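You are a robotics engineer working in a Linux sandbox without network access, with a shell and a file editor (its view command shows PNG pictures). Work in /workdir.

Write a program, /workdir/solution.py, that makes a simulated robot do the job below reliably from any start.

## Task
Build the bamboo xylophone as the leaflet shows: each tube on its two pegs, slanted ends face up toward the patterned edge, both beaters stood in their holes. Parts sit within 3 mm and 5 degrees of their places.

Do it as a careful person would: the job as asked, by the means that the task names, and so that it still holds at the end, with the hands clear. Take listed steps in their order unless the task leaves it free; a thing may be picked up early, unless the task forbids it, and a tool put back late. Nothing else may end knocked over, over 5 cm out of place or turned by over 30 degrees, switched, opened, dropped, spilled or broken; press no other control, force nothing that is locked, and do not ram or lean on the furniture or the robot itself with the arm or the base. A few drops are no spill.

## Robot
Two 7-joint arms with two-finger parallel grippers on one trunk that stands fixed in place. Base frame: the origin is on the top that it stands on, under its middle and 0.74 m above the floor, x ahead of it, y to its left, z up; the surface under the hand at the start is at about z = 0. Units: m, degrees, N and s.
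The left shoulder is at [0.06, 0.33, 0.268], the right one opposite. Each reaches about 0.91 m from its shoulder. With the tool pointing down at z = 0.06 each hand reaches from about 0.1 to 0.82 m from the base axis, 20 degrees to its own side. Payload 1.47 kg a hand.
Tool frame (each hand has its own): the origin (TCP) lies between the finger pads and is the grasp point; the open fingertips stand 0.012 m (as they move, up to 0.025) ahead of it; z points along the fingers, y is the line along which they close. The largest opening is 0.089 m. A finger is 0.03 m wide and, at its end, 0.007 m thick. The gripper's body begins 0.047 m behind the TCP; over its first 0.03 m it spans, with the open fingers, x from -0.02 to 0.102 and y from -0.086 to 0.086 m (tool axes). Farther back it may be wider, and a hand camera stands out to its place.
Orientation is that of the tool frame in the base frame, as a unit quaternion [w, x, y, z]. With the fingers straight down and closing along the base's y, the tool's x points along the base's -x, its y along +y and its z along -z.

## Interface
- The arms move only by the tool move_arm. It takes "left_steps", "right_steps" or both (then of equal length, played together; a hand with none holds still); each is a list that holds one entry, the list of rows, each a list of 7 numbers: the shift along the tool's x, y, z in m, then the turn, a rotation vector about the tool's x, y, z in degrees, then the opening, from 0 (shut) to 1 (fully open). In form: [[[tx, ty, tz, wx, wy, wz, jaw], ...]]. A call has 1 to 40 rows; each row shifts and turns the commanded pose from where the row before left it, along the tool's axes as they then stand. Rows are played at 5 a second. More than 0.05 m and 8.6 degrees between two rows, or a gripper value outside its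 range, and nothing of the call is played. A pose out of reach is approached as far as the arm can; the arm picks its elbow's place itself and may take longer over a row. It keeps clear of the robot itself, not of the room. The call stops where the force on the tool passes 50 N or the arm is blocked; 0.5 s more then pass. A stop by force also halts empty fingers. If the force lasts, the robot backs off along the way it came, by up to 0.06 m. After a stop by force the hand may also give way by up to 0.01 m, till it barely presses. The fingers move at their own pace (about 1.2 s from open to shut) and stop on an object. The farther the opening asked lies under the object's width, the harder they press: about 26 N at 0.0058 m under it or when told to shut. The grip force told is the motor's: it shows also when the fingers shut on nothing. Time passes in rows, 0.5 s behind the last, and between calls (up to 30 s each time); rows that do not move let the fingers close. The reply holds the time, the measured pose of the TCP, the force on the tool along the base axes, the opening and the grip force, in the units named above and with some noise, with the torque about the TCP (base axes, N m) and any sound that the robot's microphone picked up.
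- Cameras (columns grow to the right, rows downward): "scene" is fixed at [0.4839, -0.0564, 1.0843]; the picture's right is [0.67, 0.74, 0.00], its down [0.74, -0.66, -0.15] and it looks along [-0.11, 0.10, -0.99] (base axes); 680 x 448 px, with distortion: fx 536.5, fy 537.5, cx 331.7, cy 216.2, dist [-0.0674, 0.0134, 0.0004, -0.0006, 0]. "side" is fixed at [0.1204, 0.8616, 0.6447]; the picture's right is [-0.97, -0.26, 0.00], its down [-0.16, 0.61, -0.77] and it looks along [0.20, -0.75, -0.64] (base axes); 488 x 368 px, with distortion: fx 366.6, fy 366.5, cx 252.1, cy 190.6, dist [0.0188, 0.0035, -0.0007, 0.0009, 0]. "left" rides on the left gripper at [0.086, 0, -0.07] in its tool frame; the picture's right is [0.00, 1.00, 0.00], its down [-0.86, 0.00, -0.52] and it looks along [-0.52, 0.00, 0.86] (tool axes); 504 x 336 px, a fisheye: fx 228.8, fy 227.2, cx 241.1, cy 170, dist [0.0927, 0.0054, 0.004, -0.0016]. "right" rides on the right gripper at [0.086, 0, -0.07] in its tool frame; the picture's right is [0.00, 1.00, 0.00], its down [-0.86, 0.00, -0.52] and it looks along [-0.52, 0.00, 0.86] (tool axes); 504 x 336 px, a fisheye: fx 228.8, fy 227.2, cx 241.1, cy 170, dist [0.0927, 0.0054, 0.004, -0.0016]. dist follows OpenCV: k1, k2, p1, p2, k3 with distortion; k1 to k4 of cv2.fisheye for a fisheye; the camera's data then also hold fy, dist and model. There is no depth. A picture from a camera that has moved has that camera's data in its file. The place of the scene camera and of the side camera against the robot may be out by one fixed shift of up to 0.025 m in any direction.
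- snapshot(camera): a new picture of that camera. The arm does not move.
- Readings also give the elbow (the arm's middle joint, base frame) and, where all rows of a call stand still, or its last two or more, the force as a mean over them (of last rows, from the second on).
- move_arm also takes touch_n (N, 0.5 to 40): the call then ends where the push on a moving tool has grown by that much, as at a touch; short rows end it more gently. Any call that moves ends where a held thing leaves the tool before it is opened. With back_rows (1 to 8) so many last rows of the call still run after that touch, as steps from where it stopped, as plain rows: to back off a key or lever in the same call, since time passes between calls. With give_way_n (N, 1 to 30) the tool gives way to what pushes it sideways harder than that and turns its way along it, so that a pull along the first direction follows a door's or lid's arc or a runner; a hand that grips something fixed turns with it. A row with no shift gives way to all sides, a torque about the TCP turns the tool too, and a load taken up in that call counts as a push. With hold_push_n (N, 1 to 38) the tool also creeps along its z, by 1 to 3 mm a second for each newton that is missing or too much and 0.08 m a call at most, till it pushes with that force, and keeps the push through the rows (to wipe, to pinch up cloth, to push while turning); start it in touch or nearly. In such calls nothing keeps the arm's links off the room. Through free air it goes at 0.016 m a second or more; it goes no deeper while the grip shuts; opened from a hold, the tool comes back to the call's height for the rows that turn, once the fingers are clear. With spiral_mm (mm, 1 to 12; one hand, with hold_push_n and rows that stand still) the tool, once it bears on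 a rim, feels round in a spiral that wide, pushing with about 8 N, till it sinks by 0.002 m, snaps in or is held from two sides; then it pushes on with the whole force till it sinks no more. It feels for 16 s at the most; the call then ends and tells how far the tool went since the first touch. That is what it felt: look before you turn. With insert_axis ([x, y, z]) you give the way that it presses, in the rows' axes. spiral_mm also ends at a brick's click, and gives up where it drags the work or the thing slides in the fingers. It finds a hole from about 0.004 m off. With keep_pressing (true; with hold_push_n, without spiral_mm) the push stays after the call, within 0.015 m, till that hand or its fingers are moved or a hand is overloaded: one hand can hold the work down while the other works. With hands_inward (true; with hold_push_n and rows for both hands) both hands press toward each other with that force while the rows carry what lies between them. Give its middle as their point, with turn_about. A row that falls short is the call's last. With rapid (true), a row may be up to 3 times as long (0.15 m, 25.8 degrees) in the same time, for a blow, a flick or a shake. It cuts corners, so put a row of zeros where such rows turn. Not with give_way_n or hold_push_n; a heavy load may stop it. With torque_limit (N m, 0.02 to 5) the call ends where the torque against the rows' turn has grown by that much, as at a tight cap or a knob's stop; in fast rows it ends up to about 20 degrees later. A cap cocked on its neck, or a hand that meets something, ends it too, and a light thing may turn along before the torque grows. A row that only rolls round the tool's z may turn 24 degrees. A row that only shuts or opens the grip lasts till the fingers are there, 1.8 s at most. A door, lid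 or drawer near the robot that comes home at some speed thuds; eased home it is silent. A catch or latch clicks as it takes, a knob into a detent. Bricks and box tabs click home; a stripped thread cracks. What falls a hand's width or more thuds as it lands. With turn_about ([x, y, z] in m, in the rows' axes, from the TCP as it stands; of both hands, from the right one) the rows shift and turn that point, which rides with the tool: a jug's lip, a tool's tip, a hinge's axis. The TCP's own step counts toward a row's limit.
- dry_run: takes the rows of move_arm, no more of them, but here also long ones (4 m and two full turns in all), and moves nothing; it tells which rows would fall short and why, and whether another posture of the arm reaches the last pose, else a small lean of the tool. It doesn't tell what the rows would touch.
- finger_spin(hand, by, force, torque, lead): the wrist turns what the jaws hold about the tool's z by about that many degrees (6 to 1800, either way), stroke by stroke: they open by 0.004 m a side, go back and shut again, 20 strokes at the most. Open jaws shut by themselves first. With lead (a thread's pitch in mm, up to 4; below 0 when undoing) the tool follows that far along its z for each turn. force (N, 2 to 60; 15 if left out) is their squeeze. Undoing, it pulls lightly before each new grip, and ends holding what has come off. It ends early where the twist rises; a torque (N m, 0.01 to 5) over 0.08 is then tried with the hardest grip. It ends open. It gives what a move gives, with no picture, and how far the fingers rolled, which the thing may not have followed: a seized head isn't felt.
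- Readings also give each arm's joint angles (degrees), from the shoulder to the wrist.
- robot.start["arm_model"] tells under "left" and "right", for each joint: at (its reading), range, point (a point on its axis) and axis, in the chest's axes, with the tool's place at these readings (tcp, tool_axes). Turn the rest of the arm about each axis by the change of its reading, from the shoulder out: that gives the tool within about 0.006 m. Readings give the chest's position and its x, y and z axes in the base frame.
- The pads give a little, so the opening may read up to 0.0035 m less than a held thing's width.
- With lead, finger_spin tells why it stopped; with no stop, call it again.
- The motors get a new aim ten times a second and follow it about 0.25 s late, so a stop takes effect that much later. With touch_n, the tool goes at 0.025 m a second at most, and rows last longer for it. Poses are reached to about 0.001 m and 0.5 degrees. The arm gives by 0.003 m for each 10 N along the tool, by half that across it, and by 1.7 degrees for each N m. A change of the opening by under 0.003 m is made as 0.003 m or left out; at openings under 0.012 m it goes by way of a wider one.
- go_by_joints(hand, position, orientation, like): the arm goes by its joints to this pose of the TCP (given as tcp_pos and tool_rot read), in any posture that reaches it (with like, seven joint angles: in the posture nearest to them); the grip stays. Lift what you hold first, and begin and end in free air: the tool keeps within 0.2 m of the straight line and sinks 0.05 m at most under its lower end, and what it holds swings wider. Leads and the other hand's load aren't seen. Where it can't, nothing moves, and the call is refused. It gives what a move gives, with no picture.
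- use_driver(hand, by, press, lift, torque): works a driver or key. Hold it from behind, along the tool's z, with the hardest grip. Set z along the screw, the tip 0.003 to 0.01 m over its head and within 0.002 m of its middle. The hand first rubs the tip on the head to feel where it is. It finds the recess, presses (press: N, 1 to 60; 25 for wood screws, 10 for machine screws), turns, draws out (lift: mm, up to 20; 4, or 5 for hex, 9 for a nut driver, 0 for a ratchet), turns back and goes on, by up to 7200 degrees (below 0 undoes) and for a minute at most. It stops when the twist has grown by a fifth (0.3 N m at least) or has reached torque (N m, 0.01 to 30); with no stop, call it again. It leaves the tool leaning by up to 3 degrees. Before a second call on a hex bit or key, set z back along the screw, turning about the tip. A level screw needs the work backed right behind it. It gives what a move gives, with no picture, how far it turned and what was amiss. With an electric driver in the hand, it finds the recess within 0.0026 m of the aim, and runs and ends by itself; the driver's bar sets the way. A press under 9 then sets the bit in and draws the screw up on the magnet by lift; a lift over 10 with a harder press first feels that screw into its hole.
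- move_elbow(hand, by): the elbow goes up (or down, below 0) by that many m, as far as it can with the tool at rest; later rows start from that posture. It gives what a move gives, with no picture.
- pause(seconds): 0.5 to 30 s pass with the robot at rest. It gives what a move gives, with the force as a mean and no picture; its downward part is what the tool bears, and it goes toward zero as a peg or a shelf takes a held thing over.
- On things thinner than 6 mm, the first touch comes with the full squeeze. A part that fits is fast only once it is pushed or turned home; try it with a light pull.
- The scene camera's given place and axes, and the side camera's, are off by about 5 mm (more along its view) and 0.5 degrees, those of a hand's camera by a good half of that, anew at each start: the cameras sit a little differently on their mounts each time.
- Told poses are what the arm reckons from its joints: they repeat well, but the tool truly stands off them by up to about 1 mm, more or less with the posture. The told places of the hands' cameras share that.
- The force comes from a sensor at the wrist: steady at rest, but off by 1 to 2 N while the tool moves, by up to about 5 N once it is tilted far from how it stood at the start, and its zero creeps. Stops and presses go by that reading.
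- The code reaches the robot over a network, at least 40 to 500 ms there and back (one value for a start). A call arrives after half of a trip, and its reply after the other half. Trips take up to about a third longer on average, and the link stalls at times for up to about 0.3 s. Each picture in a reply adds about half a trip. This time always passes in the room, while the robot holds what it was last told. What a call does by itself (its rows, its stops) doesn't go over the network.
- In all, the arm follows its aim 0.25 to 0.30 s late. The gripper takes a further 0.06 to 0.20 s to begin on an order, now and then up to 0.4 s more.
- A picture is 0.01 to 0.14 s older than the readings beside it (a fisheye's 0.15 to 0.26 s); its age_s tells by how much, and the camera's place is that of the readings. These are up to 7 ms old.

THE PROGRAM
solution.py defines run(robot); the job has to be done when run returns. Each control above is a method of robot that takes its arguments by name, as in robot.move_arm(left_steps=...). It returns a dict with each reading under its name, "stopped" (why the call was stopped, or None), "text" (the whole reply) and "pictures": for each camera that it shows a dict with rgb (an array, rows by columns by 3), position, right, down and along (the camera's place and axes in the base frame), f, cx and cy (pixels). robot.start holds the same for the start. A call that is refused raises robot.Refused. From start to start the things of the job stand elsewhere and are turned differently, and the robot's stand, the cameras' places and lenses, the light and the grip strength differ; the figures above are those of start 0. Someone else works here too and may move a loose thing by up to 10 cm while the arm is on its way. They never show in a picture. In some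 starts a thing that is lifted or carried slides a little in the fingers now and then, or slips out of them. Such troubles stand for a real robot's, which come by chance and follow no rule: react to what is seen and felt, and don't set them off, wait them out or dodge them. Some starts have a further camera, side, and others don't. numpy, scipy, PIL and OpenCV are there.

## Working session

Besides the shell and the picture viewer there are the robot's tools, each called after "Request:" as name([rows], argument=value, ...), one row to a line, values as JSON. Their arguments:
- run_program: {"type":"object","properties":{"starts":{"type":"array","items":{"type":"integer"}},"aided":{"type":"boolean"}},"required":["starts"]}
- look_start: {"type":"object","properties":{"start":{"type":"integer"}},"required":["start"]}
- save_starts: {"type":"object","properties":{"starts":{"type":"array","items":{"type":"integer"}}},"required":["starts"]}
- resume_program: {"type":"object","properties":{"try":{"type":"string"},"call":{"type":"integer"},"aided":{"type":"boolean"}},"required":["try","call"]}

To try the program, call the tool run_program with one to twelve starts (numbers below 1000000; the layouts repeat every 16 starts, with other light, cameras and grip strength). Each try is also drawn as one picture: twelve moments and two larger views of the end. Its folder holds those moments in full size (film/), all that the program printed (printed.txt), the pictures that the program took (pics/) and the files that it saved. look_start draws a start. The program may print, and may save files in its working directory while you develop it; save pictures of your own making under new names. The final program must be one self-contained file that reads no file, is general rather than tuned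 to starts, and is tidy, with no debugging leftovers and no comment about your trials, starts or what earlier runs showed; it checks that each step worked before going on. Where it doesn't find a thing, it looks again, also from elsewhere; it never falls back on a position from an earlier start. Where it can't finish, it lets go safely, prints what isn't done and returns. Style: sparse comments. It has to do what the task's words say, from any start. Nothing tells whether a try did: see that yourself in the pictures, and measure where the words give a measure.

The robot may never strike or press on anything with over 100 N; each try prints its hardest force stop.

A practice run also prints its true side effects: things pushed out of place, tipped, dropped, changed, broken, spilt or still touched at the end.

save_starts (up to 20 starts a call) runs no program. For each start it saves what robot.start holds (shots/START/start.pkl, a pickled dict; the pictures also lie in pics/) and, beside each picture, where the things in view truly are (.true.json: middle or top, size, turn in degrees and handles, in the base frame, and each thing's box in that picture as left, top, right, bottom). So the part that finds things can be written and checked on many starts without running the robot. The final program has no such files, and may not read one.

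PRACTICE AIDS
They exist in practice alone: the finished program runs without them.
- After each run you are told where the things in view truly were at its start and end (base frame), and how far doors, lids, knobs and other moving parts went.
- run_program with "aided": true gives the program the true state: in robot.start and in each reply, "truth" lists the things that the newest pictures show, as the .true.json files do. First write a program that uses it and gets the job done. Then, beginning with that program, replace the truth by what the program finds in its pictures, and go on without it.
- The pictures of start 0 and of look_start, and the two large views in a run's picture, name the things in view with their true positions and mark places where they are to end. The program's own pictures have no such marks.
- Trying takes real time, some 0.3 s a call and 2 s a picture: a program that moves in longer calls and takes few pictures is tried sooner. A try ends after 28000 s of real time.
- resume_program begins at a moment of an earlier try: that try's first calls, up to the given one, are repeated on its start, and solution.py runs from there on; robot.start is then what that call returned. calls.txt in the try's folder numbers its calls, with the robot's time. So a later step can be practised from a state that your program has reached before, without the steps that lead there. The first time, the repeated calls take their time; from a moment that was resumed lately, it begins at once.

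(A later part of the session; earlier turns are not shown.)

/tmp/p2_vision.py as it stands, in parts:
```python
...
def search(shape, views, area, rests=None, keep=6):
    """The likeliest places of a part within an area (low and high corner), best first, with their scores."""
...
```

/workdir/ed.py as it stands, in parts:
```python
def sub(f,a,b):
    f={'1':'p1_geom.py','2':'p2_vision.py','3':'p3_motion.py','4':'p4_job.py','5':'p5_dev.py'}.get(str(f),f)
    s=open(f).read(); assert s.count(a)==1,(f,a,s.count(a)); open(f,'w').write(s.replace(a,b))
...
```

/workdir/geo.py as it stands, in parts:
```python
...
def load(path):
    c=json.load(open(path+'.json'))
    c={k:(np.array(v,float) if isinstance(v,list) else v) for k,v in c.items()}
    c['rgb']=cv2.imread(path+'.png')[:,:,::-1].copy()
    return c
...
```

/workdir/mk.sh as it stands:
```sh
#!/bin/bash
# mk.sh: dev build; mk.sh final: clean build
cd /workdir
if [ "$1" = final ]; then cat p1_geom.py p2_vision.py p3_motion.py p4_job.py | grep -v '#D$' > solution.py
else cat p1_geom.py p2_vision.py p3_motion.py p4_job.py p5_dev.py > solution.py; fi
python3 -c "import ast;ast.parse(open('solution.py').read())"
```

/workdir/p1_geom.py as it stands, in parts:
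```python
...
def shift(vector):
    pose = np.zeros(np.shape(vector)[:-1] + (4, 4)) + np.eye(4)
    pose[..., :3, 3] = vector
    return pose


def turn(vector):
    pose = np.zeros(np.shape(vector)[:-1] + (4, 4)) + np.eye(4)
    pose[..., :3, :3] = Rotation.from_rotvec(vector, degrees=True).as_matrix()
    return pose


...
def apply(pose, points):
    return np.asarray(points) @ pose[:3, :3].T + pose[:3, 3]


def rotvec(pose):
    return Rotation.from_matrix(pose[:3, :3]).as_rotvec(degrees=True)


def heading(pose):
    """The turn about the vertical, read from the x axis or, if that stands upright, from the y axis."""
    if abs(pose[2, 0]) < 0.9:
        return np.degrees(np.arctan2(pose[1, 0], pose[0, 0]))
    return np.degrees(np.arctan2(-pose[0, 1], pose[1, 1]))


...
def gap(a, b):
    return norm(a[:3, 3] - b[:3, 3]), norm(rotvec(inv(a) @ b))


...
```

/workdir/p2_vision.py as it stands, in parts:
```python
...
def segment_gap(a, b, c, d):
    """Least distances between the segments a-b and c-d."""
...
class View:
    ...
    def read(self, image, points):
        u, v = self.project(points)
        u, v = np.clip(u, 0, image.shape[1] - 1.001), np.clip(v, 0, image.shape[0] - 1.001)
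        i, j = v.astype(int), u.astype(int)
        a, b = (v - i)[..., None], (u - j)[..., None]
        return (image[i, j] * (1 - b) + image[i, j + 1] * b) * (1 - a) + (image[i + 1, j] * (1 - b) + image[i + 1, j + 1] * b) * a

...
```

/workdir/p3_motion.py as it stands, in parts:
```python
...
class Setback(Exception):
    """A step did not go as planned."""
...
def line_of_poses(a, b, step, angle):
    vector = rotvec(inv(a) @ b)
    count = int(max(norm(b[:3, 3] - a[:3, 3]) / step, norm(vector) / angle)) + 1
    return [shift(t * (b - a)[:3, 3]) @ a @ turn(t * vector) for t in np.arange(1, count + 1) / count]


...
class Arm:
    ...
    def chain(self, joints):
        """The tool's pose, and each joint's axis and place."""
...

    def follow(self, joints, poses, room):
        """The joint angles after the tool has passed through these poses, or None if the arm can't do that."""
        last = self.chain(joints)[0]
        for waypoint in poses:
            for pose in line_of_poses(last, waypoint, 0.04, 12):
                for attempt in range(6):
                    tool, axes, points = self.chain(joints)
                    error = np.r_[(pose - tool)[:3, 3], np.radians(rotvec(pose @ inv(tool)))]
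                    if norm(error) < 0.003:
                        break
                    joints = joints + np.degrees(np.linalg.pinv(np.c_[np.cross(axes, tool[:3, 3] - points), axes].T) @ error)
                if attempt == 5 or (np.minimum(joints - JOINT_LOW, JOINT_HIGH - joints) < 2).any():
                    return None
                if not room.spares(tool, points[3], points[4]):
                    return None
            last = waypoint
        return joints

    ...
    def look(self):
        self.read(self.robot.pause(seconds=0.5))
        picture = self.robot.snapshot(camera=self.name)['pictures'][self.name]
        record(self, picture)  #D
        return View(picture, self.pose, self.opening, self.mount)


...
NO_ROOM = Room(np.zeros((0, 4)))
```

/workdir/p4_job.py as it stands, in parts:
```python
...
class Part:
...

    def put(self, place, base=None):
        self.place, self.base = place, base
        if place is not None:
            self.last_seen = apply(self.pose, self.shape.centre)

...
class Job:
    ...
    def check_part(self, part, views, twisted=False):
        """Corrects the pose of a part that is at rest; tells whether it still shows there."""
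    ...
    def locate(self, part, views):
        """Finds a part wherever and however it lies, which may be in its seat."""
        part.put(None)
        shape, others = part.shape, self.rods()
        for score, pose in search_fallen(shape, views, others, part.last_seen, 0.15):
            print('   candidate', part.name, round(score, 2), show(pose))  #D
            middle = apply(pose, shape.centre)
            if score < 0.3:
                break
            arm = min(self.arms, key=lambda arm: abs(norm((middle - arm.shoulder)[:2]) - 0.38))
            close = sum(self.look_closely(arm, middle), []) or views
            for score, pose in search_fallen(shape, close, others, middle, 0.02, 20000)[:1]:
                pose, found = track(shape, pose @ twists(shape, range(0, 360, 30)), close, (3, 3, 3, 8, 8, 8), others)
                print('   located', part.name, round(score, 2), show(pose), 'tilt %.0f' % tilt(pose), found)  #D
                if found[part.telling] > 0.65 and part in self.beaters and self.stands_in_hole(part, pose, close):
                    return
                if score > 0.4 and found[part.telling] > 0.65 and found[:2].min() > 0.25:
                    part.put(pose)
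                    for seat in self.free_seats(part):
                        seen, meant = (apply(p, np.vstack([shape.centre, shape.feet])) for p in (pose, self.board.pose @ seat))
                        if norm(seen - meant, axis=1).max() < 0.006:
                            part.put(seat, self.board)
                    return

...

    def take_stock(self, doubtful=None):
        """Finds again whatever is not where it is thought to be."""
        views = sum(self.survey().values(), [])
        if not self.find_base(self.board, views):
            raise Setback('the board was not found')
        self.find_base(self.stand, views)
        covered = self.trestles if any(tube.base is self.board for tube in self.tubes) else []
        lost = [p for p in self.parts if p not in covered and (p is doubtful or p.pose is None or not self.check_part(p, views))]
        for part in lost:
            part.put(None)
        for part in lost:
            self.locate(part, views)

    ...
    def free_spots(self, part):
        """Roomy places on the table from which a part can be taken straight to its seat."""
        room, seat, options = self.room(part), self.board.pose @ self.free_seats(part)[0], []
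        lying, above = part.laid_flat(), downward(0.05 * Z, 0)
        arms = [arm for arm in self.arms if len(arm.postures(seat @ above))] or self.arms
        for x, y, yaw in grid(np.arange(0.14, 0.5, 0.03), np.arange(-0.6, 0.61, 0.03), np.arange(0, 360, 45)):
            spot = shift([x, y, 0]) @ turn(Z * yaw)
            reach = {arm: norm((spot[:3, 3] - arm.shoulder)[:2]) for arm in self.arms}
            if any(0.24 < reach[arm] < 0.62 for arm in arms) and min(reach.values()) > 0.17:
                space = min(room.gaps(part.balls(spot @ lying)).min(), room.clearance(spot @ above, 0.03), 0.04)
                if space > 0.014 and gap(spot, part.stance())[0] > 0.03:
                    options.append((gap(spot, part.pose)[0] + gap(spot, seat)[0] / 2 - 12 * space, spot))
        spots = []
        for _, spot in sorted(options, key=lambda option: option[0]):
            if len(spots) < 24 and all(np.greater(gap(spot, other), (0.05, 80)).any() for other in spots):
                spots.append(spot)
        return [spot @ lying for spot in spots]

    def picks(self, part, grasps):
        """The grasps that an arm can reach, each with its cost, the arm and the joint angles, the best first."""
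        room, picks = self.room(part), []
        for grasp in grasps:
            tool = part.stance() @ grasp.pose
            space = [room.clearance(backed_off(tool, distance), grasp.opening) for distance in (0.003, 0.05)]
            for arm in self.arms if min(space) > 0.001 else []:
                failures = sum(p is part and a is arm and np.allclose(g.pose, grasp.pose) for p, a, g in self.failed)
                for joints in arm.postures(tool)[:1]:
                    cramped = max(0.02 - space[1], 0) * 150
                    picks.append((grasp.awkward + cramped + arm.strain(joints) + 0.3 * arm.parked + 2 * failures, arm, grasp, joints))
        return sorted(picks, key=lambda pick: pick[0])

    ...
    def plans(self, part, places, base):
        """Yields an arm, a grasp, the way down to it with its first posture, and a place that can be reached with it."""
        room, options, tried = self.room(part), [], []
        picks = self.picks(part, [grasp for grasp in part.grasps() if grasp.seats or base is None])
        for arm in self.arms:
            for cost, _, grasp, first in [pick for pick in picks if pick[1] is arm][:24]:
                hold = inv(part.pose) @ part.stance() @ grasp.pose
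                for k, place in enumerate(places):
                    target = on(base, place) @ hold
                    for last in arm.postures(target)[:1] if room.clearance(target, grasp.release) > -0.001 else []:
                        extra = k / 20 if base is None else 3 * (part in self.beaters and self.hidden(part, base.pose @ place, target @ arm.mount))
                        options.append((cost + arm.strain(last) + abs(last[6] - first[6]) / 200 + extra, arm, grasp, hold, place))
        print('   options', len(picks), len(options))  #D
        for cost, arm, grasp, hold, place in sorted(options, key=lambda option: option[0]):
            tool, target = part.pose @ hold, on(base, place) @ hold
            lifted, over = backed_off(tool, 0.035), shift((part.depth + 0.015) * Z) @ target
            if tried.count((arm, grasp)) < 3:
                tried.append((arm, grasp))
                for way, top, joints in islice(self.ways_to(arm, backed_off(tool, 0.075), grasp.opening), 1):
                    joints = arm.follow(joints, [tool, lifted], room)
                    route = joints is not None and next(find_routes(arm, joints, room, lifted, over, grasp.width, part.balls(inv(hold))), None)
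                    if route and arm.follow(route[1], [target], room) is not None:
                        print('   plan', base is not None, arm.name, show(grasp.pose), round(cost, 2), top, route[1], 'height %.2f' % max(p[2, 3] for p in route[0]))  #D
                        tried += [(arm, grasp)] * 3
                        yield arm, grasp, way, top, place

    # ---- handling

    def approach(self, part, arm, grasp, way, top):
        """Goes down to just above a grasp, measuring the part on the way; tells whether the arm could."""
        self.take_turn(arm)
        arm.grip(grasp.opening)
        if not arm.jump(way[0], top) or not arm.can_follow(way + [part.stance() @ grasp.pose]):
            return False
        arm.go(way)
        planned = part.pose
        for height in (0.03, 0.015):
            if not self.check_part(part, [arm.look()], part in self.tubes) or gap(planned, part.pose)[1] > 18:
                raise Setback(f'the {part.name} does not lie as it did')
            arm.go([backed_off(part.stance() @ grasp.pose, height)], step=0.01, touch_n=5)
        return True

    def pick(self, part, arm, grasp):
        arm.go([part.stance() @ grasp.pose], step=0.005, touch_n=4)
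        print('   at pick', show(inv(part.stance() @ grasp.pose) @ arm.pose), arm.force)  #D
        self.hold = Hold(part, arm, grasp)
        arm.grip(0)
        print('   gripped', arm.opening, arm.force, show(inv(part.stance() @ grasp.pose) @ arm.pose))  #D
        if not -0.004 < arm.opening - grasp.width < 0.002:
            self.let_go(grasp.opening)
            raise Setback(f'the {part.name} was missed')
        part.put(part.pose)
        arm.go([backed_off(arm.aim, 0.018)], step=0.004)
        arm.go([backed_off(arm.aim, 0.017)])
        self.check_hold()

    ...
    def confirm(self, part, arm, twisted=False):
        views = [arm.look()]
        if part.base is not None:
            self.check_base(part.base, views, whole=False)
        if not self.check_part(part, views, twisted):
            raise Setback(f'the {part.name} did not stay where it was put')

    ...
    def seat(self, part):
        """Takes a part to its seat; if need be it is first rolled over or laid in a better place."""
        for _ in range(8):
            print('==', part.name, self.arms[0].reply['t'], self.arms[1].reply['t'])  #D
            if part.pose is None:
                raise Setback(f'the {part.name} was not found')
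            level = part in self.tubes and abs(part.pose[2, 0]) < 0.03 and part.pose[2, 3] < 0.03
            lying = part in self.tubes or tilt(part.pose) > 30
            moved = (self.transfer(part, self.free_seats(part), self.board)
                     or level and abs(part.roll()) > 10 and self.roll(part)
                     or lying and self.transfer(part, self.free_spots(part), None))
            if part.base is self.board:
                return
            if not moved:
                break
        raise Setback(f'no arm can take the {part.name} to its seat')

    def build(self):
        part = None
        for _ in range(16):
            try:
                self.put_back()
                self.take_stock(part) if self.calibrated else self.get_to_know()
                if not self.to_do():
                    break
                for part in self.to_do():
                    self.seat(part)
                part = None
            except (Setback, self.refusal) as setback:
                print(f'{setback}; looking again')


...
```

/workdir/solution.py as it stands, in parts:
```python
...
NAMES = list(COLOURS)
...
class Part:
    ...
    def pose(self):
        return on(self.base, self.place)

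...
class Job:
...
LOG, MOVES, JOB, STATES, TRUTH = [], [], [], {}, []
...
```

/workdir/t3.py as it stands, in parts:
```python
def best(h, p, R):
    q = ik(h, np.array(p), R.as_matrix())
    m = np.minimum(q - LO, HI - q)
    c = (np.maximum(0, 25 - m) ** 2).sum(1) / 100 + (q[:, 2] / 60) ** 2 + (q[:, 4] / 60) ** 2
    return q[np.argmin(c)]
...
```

```bash
cd /workdir && ./mk.sh && cat > e40.py <<'E'
import pickle,re,sys,numpy as np
exec(''.join(open(f).read() for f in ('p1_geom.py','p2_vision.py','p3_motion.py')))
np.set_printoptions(precision=3,suppress=True,linewidth=170)
D=pickle.load(open(sys.argv[1],'rb'))
def mk(name):
    a=Arm.__new__(Arm); a.name=name; a.side=1 if name=='left' else -1; a.shoulder=np.array([0.06,0.33*a.side,0.268]); a.signs=np.array([-a.side,1]*3+[-a.side]); return a
R,L=mk('right'),mk('left')
rows=[]
for mode,j,aim,target,oj,text in D:
    if mode: continue
    m=re.search(r'short by ([0-9.]+) m and ([0-9.]+)',text)
    why='ok' if 'every row' in text else 'other' if 'other arm' in text else text[40:100]
    d=float(m.group(1)) if m else 0
    L_=norm(target[:3,3]-aim[:3,3]); t=1-d/L_
    v=rotvec(inv(aim)@target); stop=shift(t*(target-aim)[:3,3])@aim@turn(t*v)
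    _,_,op=L.chain(oj)
    jj=j; best=np.full((3,3),9.)
    ok=True
    for p in line_of_poses(aim,stop,0.02,5):
        jj=R.follow(jj,[p],NO_ROOM)
        if jj is None: ok=False;break
        tool,_,pts=R.chain(jj)
        fl,top=apply(tool,[[0,0,-0.1],[0,0,-0.2468]])
        segs=[(fl,top),(top,pts[4]),(pts[4],pts[3])]
        os_=[(L.shoulder*(1,1,0),L.shoulder),(L.shoulder,op[3]),(L.shoulder,L.shoulder+1e-4)]
        g=np.array([[segment_gap(a,b,c,d_) for c,d_ in os_] for a,b in segs]); best=np.minimum(best,g)
    if not ok: print('nofollow',why); continue
    rows.append((why,best.min(),best.ravel(),stop[:3,3],d,heading(stop)))
for r in sorted(rows,key=lambda r:(r[0],r[1])): print(r[0],'%.3f'%r[1],r[2],r[3],r[4],round(r[5]))
E
python3 e40.py runs/027_start22/self.pkl | cut -c1-150 | awk 'NR<=75'
```

```text
nofollow other
nofollow other
nofollow ok
nofollow other
nofollow 1: the arm would meet the robot's body; short by 0.059 m and
nofollow other
nofollow ok
nofollow other
nofollow ok
nofollow ok
nofollow other
nofollow ok
nofollow other
nofollow other
nofollow ok
nofollow 1: the arm is stretched; short by 0.149 m and 11.0 degrees; 
1: the arm would meet the robot's body; short by 0.01 m and  0.168 [0.168 0.205 0.205 0.239 0.239 0.239 0.254 0.254 0.254] [0.148 0.248 0.054] 0.01 12
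1: the arm would meet the robot's body; short by 0.017 m and 0.117 [0.117 0.117 0.117 0.124 0.119 0.123 0.194 0.193 0.194] [0.166 0.216 0.09 ] 0.017 1
1: the arm would meet the robot's body; short by 0.021 m and 0.165 [0.165 0.196 0.196 0.204 0.205 0.205 0.206 0.208 0.208] [0.206 0.35  0.046] 0.021 -
1: the arm would meet the robot's body; short by 0.024 m and 0.143 [0.143 0.144 0.144 0.159 0.158 0.159 0.228 0.228 0.228] [0.177 0.219 0.103] 0.024 1
1: the arm would meet the robot's body; short by 0.033 m and 0.150 [0.15  0.15  0.15  0.164 0.161 0.164 0.221 0.221 0.221] [0.156 0.214 0.086] 0.033 2
1: the arm would meet the robot's body; short by 0.042 m and 0.168 [0.168 0.187 0.187 0.203 0.203 0.203 0.253 0.253 0.253] [0.159 0.222 0.062] 0.042 1
1: the arm would meet the robot's body; short by 0.057 m and 0.157 [0.157 0.18  0.18  0.214 0.214 0.214 0.264 0.264 0.264] [0.157 0.249 0.084] 0.057 -
ok 0.133 [0.133 0.133 0.133 0.133 0.133 0.133 0.206 0.206 0.206] [0.223 0.193 0.044] 0 -5
ok 0.137 [0.137 0.137 0.137 0.141 0.141 0.141 0.196 0.196 0.196] [0.16  0.237 0.054] 0 82
ok 0.142 [0.142 0.142 0.142 0.142 0.142 0.142 0.208 0.208 0.208] [0.167 0.155 0.029] 0 112
ok 0.146 [0.146 0.171 0.171 0.181 0.181 0.181 0.189 0.189 0.189] [0.183 0.318 0.05 ] 0 -37
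ok 0.150 [0.15  0.15  0.15  0.153 0.153 0.153 0.213 0.213 0.213] [0.158 0.216 0.049] 0 2
ok 0.162 [0.162 0.176 0.176 0.184 0.184 0.184 0.188 0.189 0.189] [0.215 0.383 0.073] 0 -82
ok 0.163 [0.163 0.174 0.174 0.185 0.185 0.185 0.234 0.234 0.234] [0.2   0.262 0.069] 0 76
ok 0.169 [0.169 0.169 0.169 0.169 0.169 0.169 0.203 0.203 0.203] [0.205 0.193 0.028] 0 84
ok 0.174 [0.174 0.198 0.198 0.197 0.198 0.198 0.204 0.204 0.204] [0.206 0.265 0.012] 0 37
ok 0.174 [0.174 0.174 0.174 0.191 0.187 0.191 0.248 0.248 0.248] [0.16  0.187 0.098] 0 -40
ok 0.175 [0.175 0.175 0.175 0.19  0.187 0.19  0.246 0.246 0.246] [0.169 0.193 0.097] 0 -179
ok 0.175 [0.175 0.205 0.205 0.205 0.205 0.205 0.206 0.206 0.206] [0.208 0.317 0.025] 0 -8
ok 0.176 [0.176 0.176 0.176 0.182 0.181 0.182 0.213 0.213 0.213] [0.219 0.253 0.068] 0 -24
ok 0.183 [0.183 0.183 0.183 0.183 0.183 0.183 0.215 0.215 0.215] [0.254 0.206 0.056] 0 112
ok 0.184 [0.184 0.213 0.213 0.207 0.208 0.208 0.207 0.208 0.208] [0.224 0.337 0.016] 0 -38
ok 0.188 [0.188 0.197 0.197 0.218 0.216 0.218 0.227 0.227 0.227] [0.236 0.311 0.092] 0 -75
ok 0.192 [0.192 0.192 0.192 0.192 0.192 0.192 0.21  0.21  0.21 ] [0.244 0.276 0.027] 0 -17
ok 0.192 [0.192 0.205 0.204 0.199 0.199 0.199 0.2   0.199 0.199] [0.229 0.233 0.051] 0 71
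ok 0.192 [0.192 0.193 0.193 0.192 0.193 0.193 0.235 0.235 0.235] [0.216 0.218 0.01 ] 0 -2
ok 0.194 [0.194 0.21  0.21  0.229 0.229 0.229 0.254 0.253 0.254] [0.157 0.172 0.086] 0 -151
ok 0.199 [0.202 0.202 0.202 0.2   0.199 0.2   0.201 0.201 0.201] [0.263 0.325 0.058] 0 -35
ok 0.199 [0.199 0.199 0.199 0.203 0.203 0.203 0.258 0.258 0.258] [0.189 0.179 0.063] 0 170
ok 0.200 [0.2   0.205 0.205 0.209 0.208 0.209 0.209 0.208 0.209] [0.242 0.39  0.091] 0 122
ok 0.205 [0.205 0.205 0.205 0.212 0.206 0.212 0.214 0.21  0.214] [0.265 0.324 0.095] 0 -12
ok 0.206 [0.206 0.234 0.234 0.238 0.238 0.238 0.25  0.25  0.25 ] [0.235 0.27  0.021] 0 -58
ok 0.208 [0.208 0.249 0.249 0.266 0.269 0.269 0.268 0.27  0.27 ] [0.196 0.224 0.001] 0 -168
ok 0.209 [0.209 0.238 0.238 0.263 0.263 0.263 0.308 0.308 0.308] [0.158 0.178 0.039] 0 61
ok 0.212 [0.212 0.234 0.233 0.233 0.233 0.233 0.232 0.232 0.232] [0.249 0.31  0.026] 0 -153
ok 0.215 [0.215 0.231 0.231 0.255 0.255 0.255 0.274 0.274 0.274] [0.206 0.208 0.078] 0 -18
ok 0.216 [0.216 0.225 0.225 0.224 0.224 0.224 0.224 0.224 0.224] [0.264 0.365 0.067] 0 -62
ok 0.220 [0.22  0.238 0.238 0.234 0.241 0.241 0.234 0.241 0.241] [0.26  0.386 0.014] 0 113
ok 0.227 [0.227 0.25  0.25  0.256 0.256 0.256 0.256 0.256 0.256] [0.258 0.289 0.03 ] 0 -26
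ok 0.228 [0.228 0.238 0.238 0.232 0.24  0.24  0.232 0.24  0.24 ] [0.265 0.418 0.004] 0 116
ok 0.229 [0.229 0.25  0.25  0.267 0.267 0.267 0.273 0.273 0.273] [0.243 0.242 0.054] 0 156
ok 0.229 [0.229 0.249 0.249 0.268 0.268 0.268 0.298 0.298 0.298] [0.181 0.166 0.064] 0 -36
ok 0.230 [0.23  0.23  0.23  0.23  0.23  0.23  0.267 0.267 0.267] [0.246 0.194 0.038] 0 165
ok 0.239 [0.239 0.263 0.263 0.277 0.277 0.277 0.291 0.291 0.291] [0.227 0.198 0.04 ] 0 140
ok 0.239 [0.239 0.261 0.261 0.299 0.299 0.299 0.299 0.299 0.299] [0.232 0.249 0.045] 0 169
ok 0.249 [0.249 0.255 0.255 0.26  0.26  0.26  0.268 0.268 0.268] [0.266 0.196 0.061] 0 53
ok 0.250 [0.25  0.25  0.25  0.257 0.257 0.257 0.297 0.297 0.297] [0.247 0.164 0.083] 0 25
ok 0.257 [0.257 0.281 0.281 0.298 0.303 0.303 0.298 0.303 0.303] [0.254 0.235 0.002] 0 -64
ok 0.259 [0.259 0.268 0.268 0.299 0.299 0.299 0.311 0.311 0.311] [0.262 0.204 0.099] 0 -69
ok 0.263 [0.263 0.284 0.284 0.298 0.299 0.299 0.309 0.309 0.309] [0.236 0.168 0.017] 0 -18
ok 0.289 [0.289 0.3   0.3   0.34  0.34  0.34  0.34  0.34  0.34 ] [0.269 0.216 0.026] 0 146
ok 0.290 [0.29  0.299 0.299 0.346 0.346 0.346 0.346 0.346 0.346] [0.267 0.203 0.048] 0 -9
other 0.110 [0.11  0.11  0.11  0.111 0.111 0.111 0.183 0.183 0.183] [0.163 0.195 0.067] 0.044 167
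other 0.135 [0.135 0.135 0.135 0.148 0.141 0.148 0.209 0.208 0.209] [0.185 0.236 0.101] 0.107 8
other 0.142 [0.143 0.142 0.143 0.156 0.142 0.156 0.219 0.212 0.219] [0.215 0.221 0.133] 0.137 175
other 0.143 [0.143 0.143 0.143 0.143 0.143 0.143 0.195 0.194 0.195] [0.207 0.151 0.075] 0.061 106
other 0.152 [0.152 0.152 0.152 0.17  0.156 0.17  0.223 0.213 0.223] [0.166 0.185 0.126] 0.068 -85
other 0.156 [0.16  0.156 0.16  0.163 0.156 0.162 0.215 0.214 0.215] [0.273 0.274 0.113] 0.099 12
other 0.157 [0.157 0.166 0.166 0.184 0.181 0.184 0.214 0.212 0.214] [0.172 0.234 0.085] 0.06 25
```

```bash
cd /workdir && python3 e40.py runs/027_start22/self.pkl | cut -c1-150 | grep "^other"; python3 -c "
import pickle
D=pickle.load(open('runs/027_start22/self.pkl','rb'))
import numpy as np
np.set_printoptions(precision=3,suppress=True)
for d in D[:120]:
    if 'every row' not in d[5] and 'other arm' not in d[5]: print(d[3][:3,3], d[5][:220])
"
```

```text
other 0.110 [0.11  0.11  0.11  0.111 0.111 0.111 0.183 0.183 0.183] [0.163 0.195 0.067] 0.044 167
other 0.135 [0.135 0.135 0.135 0.148 0.141 0.148 0.209 0.208 0.209] [0.185 0.236 0.101] 0.107 8
other 0.142 [0.143 0.142 0.143 0.156 0.142 0.156 0.219 0.212 0.219] [0.215 0.221 0.133] 0.137 175
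other 0.143 [0.143 0.143 0.143 0.143 0.143 0.143 0.195 0.194 0.195] [0.207 0.151 0.075] 0.061 106
other 0.152 [0.152 0.152 0.152 0.17  0.156 0.17  0.223 0.213 0.223] [0.166 0.185 0.126] 0.068 -85
other 0.156 [0.16  0.156 0.16  0.163 0.156 0.162 0.215 0.214 0.215] [0.273 0.274 0.113] 0.099 12
other 0.157 [0.157 0.166 0.166 0.184 0.181 0.184 0.214 0.212 0.214] [0.172 0.234 0.085] 0.06 25
other 0.157 [0.157 0.157 0.157 0.169 0.159 0.169 0.217 0.214 0.217] [0.228 0.249 0.113] 0.081 5
other 0.160 [0.162 0.16  0.162 0.18  0.16  0.18  0.225 0.218 0.225] [0.252 0.275 0.146] 0.156 -165
other 0.164 [0.164 0.164 0.164 0.197 0.167 0.197 0.234 0.219 0.234] [0.227 0.258 0.157] 0.138 -175
other 0.164 [0.165 0.164 0.164 0.228 0.173 0.228 0.262 0.227 0.262] [0.212 0.244 0.202] 0.2 173
other 0.164 [0.165 0.165 0.164 0.168 0.167 0.167 0.191 0.191 0.191] [0.218 0.284 0.053] 0.046 105
other 0.165 [0.165 0.165 0.165 0.205 0.184 0.205 0.238 0.227 0.238] [0.2   0.242 0.143] 0.119 -64
other 0.166 [0.166 0.166 0.166 0.213 0.172 0.213 0.255 0.23  0.255] [0.204 0.221 0.181] 0.168 160
other 0.166 [0.169 0.166 0.169 0.186 0.166 0.186 0.233 0.215 0.233] [0.19  0.169 0.147] 0.132 92
other 0.167 [0.167 0.167 0.167 0.222 0.188 0.222 0.248 0.227 0.248] [0.21  0.257 0.168] 0.166 80
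other 0.167 [0.171 0.167 0.171 0.173 0.167 0.173 0.203 0.2   0.203] [0.26  0.249 0.092] 0.037 146
other 0.167 [0.183 0.167 0.183 0.21  0.167 0.21  0.24  0.217 0.24 ] [0.273 0.284 0.188] 0.134 -172
other 0.170 [0.176 0.17  0.176 0.18  0.17  0.18  0.204 0.198 0.204] [0.268 0.261 0.107] 0.026 -33
other 0.172 [0.172 0.172 0.172 0.221 0.191 0.221 0.246 0.228 0.246] [0.219 0.263 0.16 ] 0.177 -164
other 0.175 [0.175 0.175 0.175 0.179 0.177 0.179 0.189 0.189 0.189] [0.235 0.316 0.06 ] 0.02 -152
other 0.176 [0.188 0.188 0.188 0.176 0.176 0.176 0.176 0.176 0.176] [0.246 0.361 0.037] 0.024 10
other 0.176 [0.176 0.176 0.176 0.237 0.193 0.237 0.251 0.22  0.25 ] [0.23  0.285 0.181] 0.213 -75
other 0.177 [0.177 0.177 0.177 0.203 0.179 0.203 0.228 0.217 0.228] [0.251 0.292 0.145] 0.139 24
other 0.177 [0.177 0.177 0.177 0.212 0.186 0.211 0.222 0.206 0.222] [0.236 0.307 0.138] 0.162 -157
other 0.178 [0.178 0.178 0.178 0.239 0.185 0.239 0.261 0.219 0.26 ] [0.228 0.256 0.196] 0.241 100
other 0.178 [0.178 0.178 0.178 0.21  0.187 0.21  0.221 0.207 0.221] [0.236 0.305 0.132] 0.092 -154
other 0.179 [0.182 0.179 0.182 0.225 0.179 0.225 0.235 0.189 0.235] [0.243 0.264 0.179] 0.162 -85
other 0.179 [0.181 0.181 0.181 0.179 0.179 0.179 0.185 0.185 0.185] [0.241 0.324 0.036] 0.028 171
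other 0.180 [0.182 0.18  0.182 0.266 0.202 0.266 0.283 0.237 0.283] [0.221 0.265 0.223] 0.221 -96
other 0.180 [0.18  0.18  0.18  0.239 0.182 0.239 0.26  0.221 0.26 ] [0.241 0.27  0.203] 0.226 -8
other 0.180 [0.18  0.18  0.18  0.226 0.203 0.226 0.264 0.251 0.264] [0.199 0.217 0.159] 0.126 87
other 0.181 [0.181 0.181 0.181 0.249 0.221 0.249 0.264 0.249 0.264] [0.218 0.273 0.173] 0.179 -68
other 0.183 [0.183 0.183 0.183 0.27  0.224 0.27  0.284 0.251 0.284] [0.215 0.271 0.205] 0.206 -16
other 0.183 [0.183 0.183 0.183 0.257 0.238 0.257 0.287 0.28  0.287] [0.205 0.245 0.18 ] 0.176 86
other 0.183 [0.183 0.183 0.183 0.244 0.207 0.244 0.27  0.247 0.27 ] [0.22  0.241 0.183] 0.115 63
other 0.184 [0.198 0.184 0.197 0.234 0.184 0.234 0.263 0.229 0.263] [0.266 0.246 0.201] 0.219 169
other 0.184 [0.185 0.184 0.184 0.239 0.184 0.239 0.253 0.199 0.253] [0.241 0.26  0.196] 0.175 93
other 0.186 [0.186 0.186 0.186 0.243 0.205 0.243 0.262 0.237 0.261] [0.235 0.268 0.178] 0.179 -178
other 0.191 [0.192 0.191 0.191 0.257 0.207 0.257 0.266 0.23  0.266] [0.247 0.295 0.195] 0.17 -166
other 0.196 [0.199 0.196 0.199 0.28  0.217 0.28  0.309 0.268 0.309] [0.226 0.231 0.239] 0.23 15
other 0.196 [0.197 0.196 0.197 0.274 0.224 0.274 0.29  0.26  0.29 ] [0.241 0.269 0.217] 0.191 78
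other 0.196 [0.204 0.196 0.204 0.246 0.196 0.246 0.278 0.237 0.278] [0.243 0.202 0.206] 0.186 105
other 0.197 [0.204 0.197 0.204 0.262 0.197 0.262 0.29  0.236 0.29 ] [0.243 0.218 0.227] 0.221 104
other 0.202 [0.202 0.202 0.202 0.254 0.212 0.254 0.297 0.266 0.297] [0.204 0.173 0.204] 0.126 101
other 0.203 [0.203 0.203 0.203 0.252 0.215 0.252 0.29  0.263 0.29 ] [0.218 0.188 0.194] 0.189 99
other 0.204 [0.204 0.204 0.204 0.264 0.213 0.264 0.274 0.223 0.274] [0.253 0.256 0.201] 0.182 -96
other 0.207 [0.207 0.207 0.207 0.298 0.269 0.298 0.311 0.296 0.311] [0.223 0.249 0.211] 0.158 102
other 0.208 [0.209 0.209 0.208 0.266 0.223 0.266 0.277 0.239 0.277] [0.256 0.26  0.191] 0.142 79
other 0.209 [0.209 0.209 0.209 0.27  0.254 0.27  0.285 0.275 0.285] [0.228 0.242 0.156] 0.097 160
other 0.214 [0.217 0.214 0.217 0.266 0.215 0.266 0.279 0.244 0.279] [0.282 0.279 0.207] 0.188 -178
other 0.228 [0.228 0.228 0.228 0.29  0.263 0.29  0.294 0.272 0.294] [0.268 0.28  0.175] 0.208 179
[0.158 0.221 0.075] right hand would fall short: row 1 (row 1: the arm would meet the robot's body; short by 0.017 m and 1.0 degrees; no clear posture reaches the last pose from here; it does with the tool turned by [5.0, 14.0, 0.0] degrees
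[0.201 0.362 0.03 ] right hand would fall short: row 1 (row 1: the arm would meet the robot's body; short by 0.021 m and 2.0 degrees; no clear posture reaches the last pose from here; it does with the tool turned by [-13.0, 5.0, 5.0] degree
[0.18  0.323 0.038] right hand would fall short: row 1 (row 1: the arm would meet the robot's body; short by 0.059 m and 4.0 degrees; no clear posture reaches the last pose from here)
[0.134 0.271 0.037] right hand would fall short: row 1 (row 1: the arm would meet the robot's body; short by 0.057 m and 4.0 degrees; no clear posture reaches the last pose from here)
[0.141 0.223 0.058] right hand would fall short: row 1 (row 1: the arm would meet the robot's body; short by 0.033 m and 2.0 degrees; no clear posture reaches the last pose from here; it does with the tool turned by [14.0, 6.0, 0.0] degrees
[0.167 0.226 0.082] right hand would fall short: row 1 (row 1: the arm would meet the robot's body; short by 0.024 m and 3.0 degrees; no clear posture reaches the last pose from here; it does with the tool turned by [12.0, 4.0, 7.0] degrees
[0.144 0.252 0.046] right hand would fall short: row 1 (row 1: the arm would meet the robot's body; short by 0.01 m and 1.0 degrees; no clear posture reaches the last pose from here; it does with the tool turned by [-7.0, 11.0, 7.0] degrees
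[0.142 0.234 0.026] right hand would fall short: row 1 (row 1: the arm would meet the robot's body; short by 0.042 m and 3.0 degrees; no clear posture reaches the last pose from here; it does with the tool turned by [7.0, 13.0, 3.0] degrees
[0.215 0.347 0.013] right hand would fall short: row 1 (row 1: the arm is stretched; short by 0.149 m and 11.0 degrees; no clear posture reaches the last pose from here)
```

```bash
cd /workdir && cat > e41.py <<'E'
import pickle,re,sys,numpy as np
exec(''.join(open(f).read() for f in ('p1_geom.py','p2_vision.py','p3_motion.py')))
np.set_printoptions(precision=3,suppress=True,linewidth=170)
D=pickle.load(open(sys.argv[1],'rb'))
S=np.array([0.06,0.33,0.268]); rows=[]
for mode,j,aim,t,oj,text in D[:120]:
    why=0 if 'every row' in text else 1 if 'other arm' in text else 2
    f=[norm((apply(t,[0,0,-d])-S)[:2]) for d in (0,0.1,0.2,0.2468,0.33)]
    w=apply(t,[0,0,-0.2468])
    rows.append([why]+f+[w[1]])
r=np.array(rows)
for c in range(1,6):
    x=r[:,c]; bad=r[:,0]>0
    th=np.arange(0.1,0.3,0.005); e=[((x<t)!=bad).sum() for t in th]
    print(c,th[np.argmin(e)],min(e), 'ok min',np.sort(x[~bad])[:6],'bad max',np.sort(x[bad])[-6:])
E
python3 e41.py runs/027_start22/self.pkl
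```

```text
1 0.17500000000000007 23 ok min [0.123 0.137 0.146 0.149 0.149 0.15 ] bad max [0.203 0.205 0.206 0.213 0.216 0.222]
2 0.17000000000000007 19 ok min [0.137 0.146 0.146 0.15  0.162 0.163] bad max [0.182 0.186 0.188 0.189 0.198 0.223]
3 0.19000000000000009 21 ok min [0.137 0.143 0.146 0.15  0.154 0.17 ] bad max [0.198 0.202 0.212 0.213 0.221 0.247]
4 0.16500000000000006 24 ok min [0.132 0.137 0.142 0.146 0.15  0.169] bad max [0.21  0.224 0.23  0.236 0.239 0.259]
5 0.17500000000000007 26 ok min [0.121 0.123 0.137 0.146 0.15  0.163] bad max [0.235 0.263 0.263 0.273 0.277 0.279]
```

```bash
cd /workdir && cat ed.py && python3 - <<'E'
from ed import *
sub(3,'''    def follow(self, joints, poses, room):''','''    def crowding(self, pose):
        """A cost for coming close to the other arm's shoulder."""
        return 60 * max(0.2 - norm((apply(pose, -0.12 * Z) - self.shoulder * (1, -1, 1))[:2]), 0)

    def follow(self, joints, poses, room):''')
sub(4,'''                    cramped = max(0.02 - space[1], 0) * 150
''','''                    cramped = max(0.02 - space[1], 0) * 150 + arm.crowding(tool)
''')
sub(4,"min(reach.values()) > 0.17:","min(reach.values()) > 0.2:")
sub(4,'''                        tried += [(arm, grasp)] * 3
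                        yield arm, grasp, way, top, place
''','''                        yield arm, grasp, way, top, place
                        tried += [(arm, like) for _, _, like, _ in picks if norm(apply(like.pose - grasp.pose, -0.15 * Z)) < 0.015] * 3
''')
sub(4,'''    def take_stock(self, doubtful=None):''','''    def take_stock(self):''')
sub(4,"(p is doubtful or p.pose is None or not self.check_part(p, views))","(p.pose is None or not self.check_part(p, views))")
sub(4,'''    def put(self, place, base=None):''','''    def lose(self, why):
        self.put(None)
        raise Setback(f'the {self.name} {why}')

    def put(self, place, base=None):''')
sub(4,'''            if not self.check_part(part, [arm.look()], part in self.tubes) or gap(planned, part.pose)[1] > 18:
                raise Setback(f'the {part.name} does not lie as it did')
''','''            if not self.check_part(part, [arm.look()], part in self.tubes):
                part.lose('is not where it was')
            if gap(planned, part.pose)[1] > 18:
                raise Setback(f'the {part.name} lies another way')
''')
sub(4,"            raise Setback(f'the {part.name} was missed')","            part.lose('was missed')")
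sub(4,'''            part.put(None)
            raise Setback(f'the {part.name} slipped out')''','''            part.lose('slipped out')''')
sub(4,"            raise Setback(f'the {part.name} did not stay where it was put')","            part.lose('did not stay where it was put')")
sub(4,"        raise Setback(f'no arm can take the {part.name} to its seat')","        part.lose('cannot be taken to its seat from where it lies')")
sub(4,'''        part = None
        for _ in range(16):''','''        for _ in range(16):''')
sub(4,"self.take_stock(part) if","self.take_stock() if")
sub(4,'''                    self.seat(part)
                part = None
''','''                    self.seat(part)
''')
E
./mk.sh; grep -n "c[0-9]* t=.*held\|^==" runs/026_start22/dev.txt | cut -c1-60 | sed -n 1,60p | tr '\n' ';'
```

```text
def sub(f,a,b):
    f={'1':'p1_geom.py','2':'p2_vision.py','3':'p3_motion.py','4':'p4_job.py','5':'p5_dev.py'}.get(str(f),f)
    s=open(f).read(); assert s.count(a)==1,(f,a,s.count(a)); open(f,'w').write(s.replace(a,b))
def block(f,start,end,new):
    f={'1':'p1_geom.py','2':'p2_vision.py','3':'p3_motion.py','4':'p4_job.py','5':'p5_dev.py'}.get(str(f),f)
    s=open(f).read(); assert s.count(start)==1,(start,s.count(start)); a=s.index(start); b=s.index(end,a+1) if end else len(s)
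    open(f,'w').write(s[:a]+new+s[b:])
28:== trestle 1 99.9 78.9;35:   [pic 18 c83 t=138]   held [-0.67 -0.11  0.    0.12  0.;36:   [pic 19 c87 t=146]   held [ 0.11  0.   -0.17 -0.07 -0.;39:   [pic 20 c90 t=150]   held [-0.02 -0.01 -0.01  0.01  0.;43:   [pic 21 c94 t=156]   held [ 0.05 -0.01  0.    0.03 -0.;47:== trestle 2 161.3 78.9;54:   [pic 25 c116 t=183]   held [ 0.3  -0.25 -0.13  0.32 -0;55:   [pic 26 c120 t=191]   held [-0.09  0.03  0.18  0.04  0;58:   [pic 27 c123 t=194]   held [ 0.   -0.02  0.04  0.   -0;62:   [pic 28 c127 t=200]   held [ 0.09  0.02 -0.16  0.   -0;66:== pink tube 205.2 78.9;114:   [pic 32 c191 t=317]   held [ 0.04 -0.11  0.4   0.31 -;115:   [pic 33 c195 t=322]   held [-0.02 -0.05 -0.02 -0.05  ;118:== pink tube 330.6 78.9;125:   [pic 37 c217 t=355]   held [ 0.68 -0.33  0.07  0.38 -;126:   [pic 38 c221 t=360]   held [-0.14  0.13  0.14  0.1   ;129:   [pic 39 c224 t=362]   held [-0.15 -0.    0.11 -0.04  ;133:   [pic 40 c228 t=370]   held [ 0.11 -0.05 -0.06 -0.05 -;137:== purple tube 374.4 78.9;144:   [pic 44 c250 t=397]   held [-0.04 -0.12  0.45  0.52 -;145:   [pic 45 c254 t=406]   held [-0.31 -0.06  0.29 -0.14  ;148:   [pic 46 c257 t=409]   held [-0.19 -0.    0.16 -0.01  ;152:   [pic 47 c261 t=416]   held [ 0.13  0.03 -0.05  0.01 -;156:== blue tube 420.6 78.9;163:   [pic 51 c284 t=450]   held [-0.12 -0.15  0.16  0.04 -;164:   [pic 52 c289 t=464]   held [-0.02 -0.06  0.06 -0.07  ;167:   [pic 53 c292 t=467]   held [-0.02  0.    0.03  0.01 -;171:   [pic 54 c296 t=474]   held [-0.04  0.02  0.05  0.03  ;175:== teal tube 428.6 479.1;182:   [pic 58 c318 t=502]   held [ 0.05 -0.15 -0.14 -0.1  -;183:   [pic 59 c322 t=510]   held [-0.34 -0.03  0.3   0.07  ;186:   [pic 60 c325 t=513]   held [0.   0.01 0.01 0.01 0.01 ;190:   [pic 61 c329 t=520]   held [ 0.04 -0.04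 -0.02 -0.05 -;194:== green tube 428.6 525.0;201:   [pic 65 c351 t=548]   held [-0.26 -0.2   0.17 -0.38  ;203:   [pic 66 c356 t=560]   held [-0.09 -0.07  0.1   0.03  ;206:   [pic 67 c359 t=563]   held [ 0.02  0.03 -0.02  0.04 -;210:   [pic 68 c363 t=571]   held [-0.08  0.02  0.13  0.05 -;214:== yellow tube 428.6 575.1;222:   [pic 72 c386 t=605]   held [-0.05 -0.05 -0.03  0.15 -;223:   [pic 73 c390 t=613]   held [ 0.11 -0.09 -0.15  0.04  ;226:   [pic 74 c393 t=616]   held [ 0.01 -0.01  0.01 -0.01 -;230:   [pic 75 c397 t=623]   held [-0.05 -0.04  0.06 -0.02  ;234:== orange tube 628.0 582.2;241:   [pic 79 c420 t=655]   held [-0.24 -0.15  0.21 -0.27 -;242:   [pic 80 c424 t=662]   held [ 0.01 -0.1  -0.03 -0.06  ;245:   [pic 81 c427 t=665]   held [-0.   -0.01 -0.   -0.01 -;249:   [pic 82 c431 t=673]   held [ 0.01 -0.    0.02 -0.01 -;253:== red tube 635.3 678.2;260:   [pic 86 c453 t=700]   held [ 0.27 -0.22 -0.17  0.04 -;261:   [pic 87 c457 t=707]   held [ 0.01 -0.04  0.02 -0.02  ;264:   [pic 88 c460 t=710]   held [ 0.   -0.   -0.   -0.01  ;268:   [pic 89 c464 t=718]   held [-0.04  0.02  0.05  0.    ;272:== beater 1 635.3 722.9;279:   [pic 93 c486 t=746]   held [ 0.38 -0.21  0.    1.54  ;280:   [pic 94 c490 t=754]   held [ 0.02 -0.03  0.   -1.74 -;283:   [pic 95 c493 t=756]   held [ 0.01  0.16 -0.   -0.03 -;288:   [pic 96 c497 t=763]   held [-0.02 -0.1  -0.   -0.01 -;294:== beater 2 635.3 770.3;301:   [pic 100 c521 t=792]   held [-0.12 -0.32 -0.   -0.11 ;
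```

```bash
cd /workdir && grep -l "slip\|leaves the\|left the\|no longer" runs/*/dev.txt runs/*/printed.txt 2>/dev/null | head; grep -h -B4 "slip\|leaves the\|left the\|no longer" runs/*/dev.txt | cut -c1-260 | head -40; python3 - <<'E'
import re,glob
import numpy as np
for f in sorted(glob.glob('runs/02[0-6]_*/dev.txt')):
    cur=None;n=0
    for l in open(f):
        if l.startswith('=='): cur=l.strip();n=0
        m=re.search(r'held \[([^\]]*)\]',l)
        if m:
            v=np.array(m.group(1).split(),float);n+=1
            if np.linalg.norm(v[:3])>2.5 or abs(v[4])>3.5: print(f[5:16],cur[3:16],n,v)
E
```

```text
runs/009_start7/dev.txt
runs/009_start7/printed.txt
   [pic 42 t=343]   refit purple tube [ 0.08  0.35 -0.3  -0.04 -0.09 -0.02] [0.91 0.91 0.69]
   at pick [ 0.22  0.2  -0.27 -0.01  0.13  0.13] [-0.1 -0.8  0.2]
   gripped 0.0189 [-0.2 -0.5  0. ] [-0.18  0.14  0.23 -0.01  0.13  0.13]
   [pic 43 t=352]   held [-0.14 -0.45  0.28 -0.23 -0.1   0.17] [0.93 0.91 0.8 ] 0.0189
   off [235.97 185.2   67.7   -3.99   0.39  -0.56] stopped in row 6 (left hand): the held thing left the tool; the commanded pose is now the measured one
--
    return arm.go(poses)
           ~~~~~~^^^^^^^
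  File "solution.py", line 787, in go
    raise Setback(f'the {self.name} arm stopped: {stopped}')
<run_path>.Setback: the left arm stopped: stopped in row 6 (left hand): the held thing left the tool; the commanded pose is now the measured oneTraceback (most recent call last):
  File "<stdin>", line 10, in <module>
TypeError: 'NoneType' object is not subscriptable
```

```bash
cd /workdir && cat > sab.py <<'E'

DROPS, CARRY = {}, []
_carry = Job.carry
def _carry2(self, place, base):
    name = self.hold.part.name
    if name in DROPS: CARRY.append(DROPS.pop(name))
    return _carry(self, place, base)
Job.carry = _carry2
_play = Arm.play
def _play2(self, rows, **options):
    if not CARRY: return _play(self, rows, **options)
    frac = CARRY.pop(); k = min(int(frac * len(rows)), len(rows) - 1)
    rows = rows[:k] + [r[:6] + [0.4] for r in rows[k:k + 2]]
    _play(self, rows); _play(self, [[0] * 6 + [0.4]] * 2); _play(self, [[0] * 7])
    print('DROP %s at %.2f z %.3f' % (JOB[0].hold.part.name, frac, self.pose[2, 3]))
    return 'the held thing left the tool'
Arm.play = _play2
_run2 = run
def run(robot):
    rng = np.random.default_rng(int(np.asarray(robot.start['pictures']['left']['rgb'], np.int64).sum()) + SEED)
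    for names, p in ((['trestle 1', 'trestle 2'], P[0]), ([n + ' tube' for n in NAMES[:4]], P[1]), ([n + ' tube' for n in NAMES[4:8]], P[1]), (['beater 1', 'beater 2'], P[2])):
        if rng.random() < p: DROPS[rng.choice(names)] = rng.uniform(0, 1)
    print(DROPS)
    _run2(robot)
E
cat > sab.sh <<'E'
#!/bin/bash
# sab.sh SEED Ptrestle Ptube Pbeater : dev build with forced drops
cd /workdir; ./mk.sh; echo "SEED, P = $1, ($2, $3, $4)" >> solution.py; cat sab.py >> solution.py
E
chmod +x sab.sh; ./sab.sh 0 0 1 0
```

```text
(no output)
```

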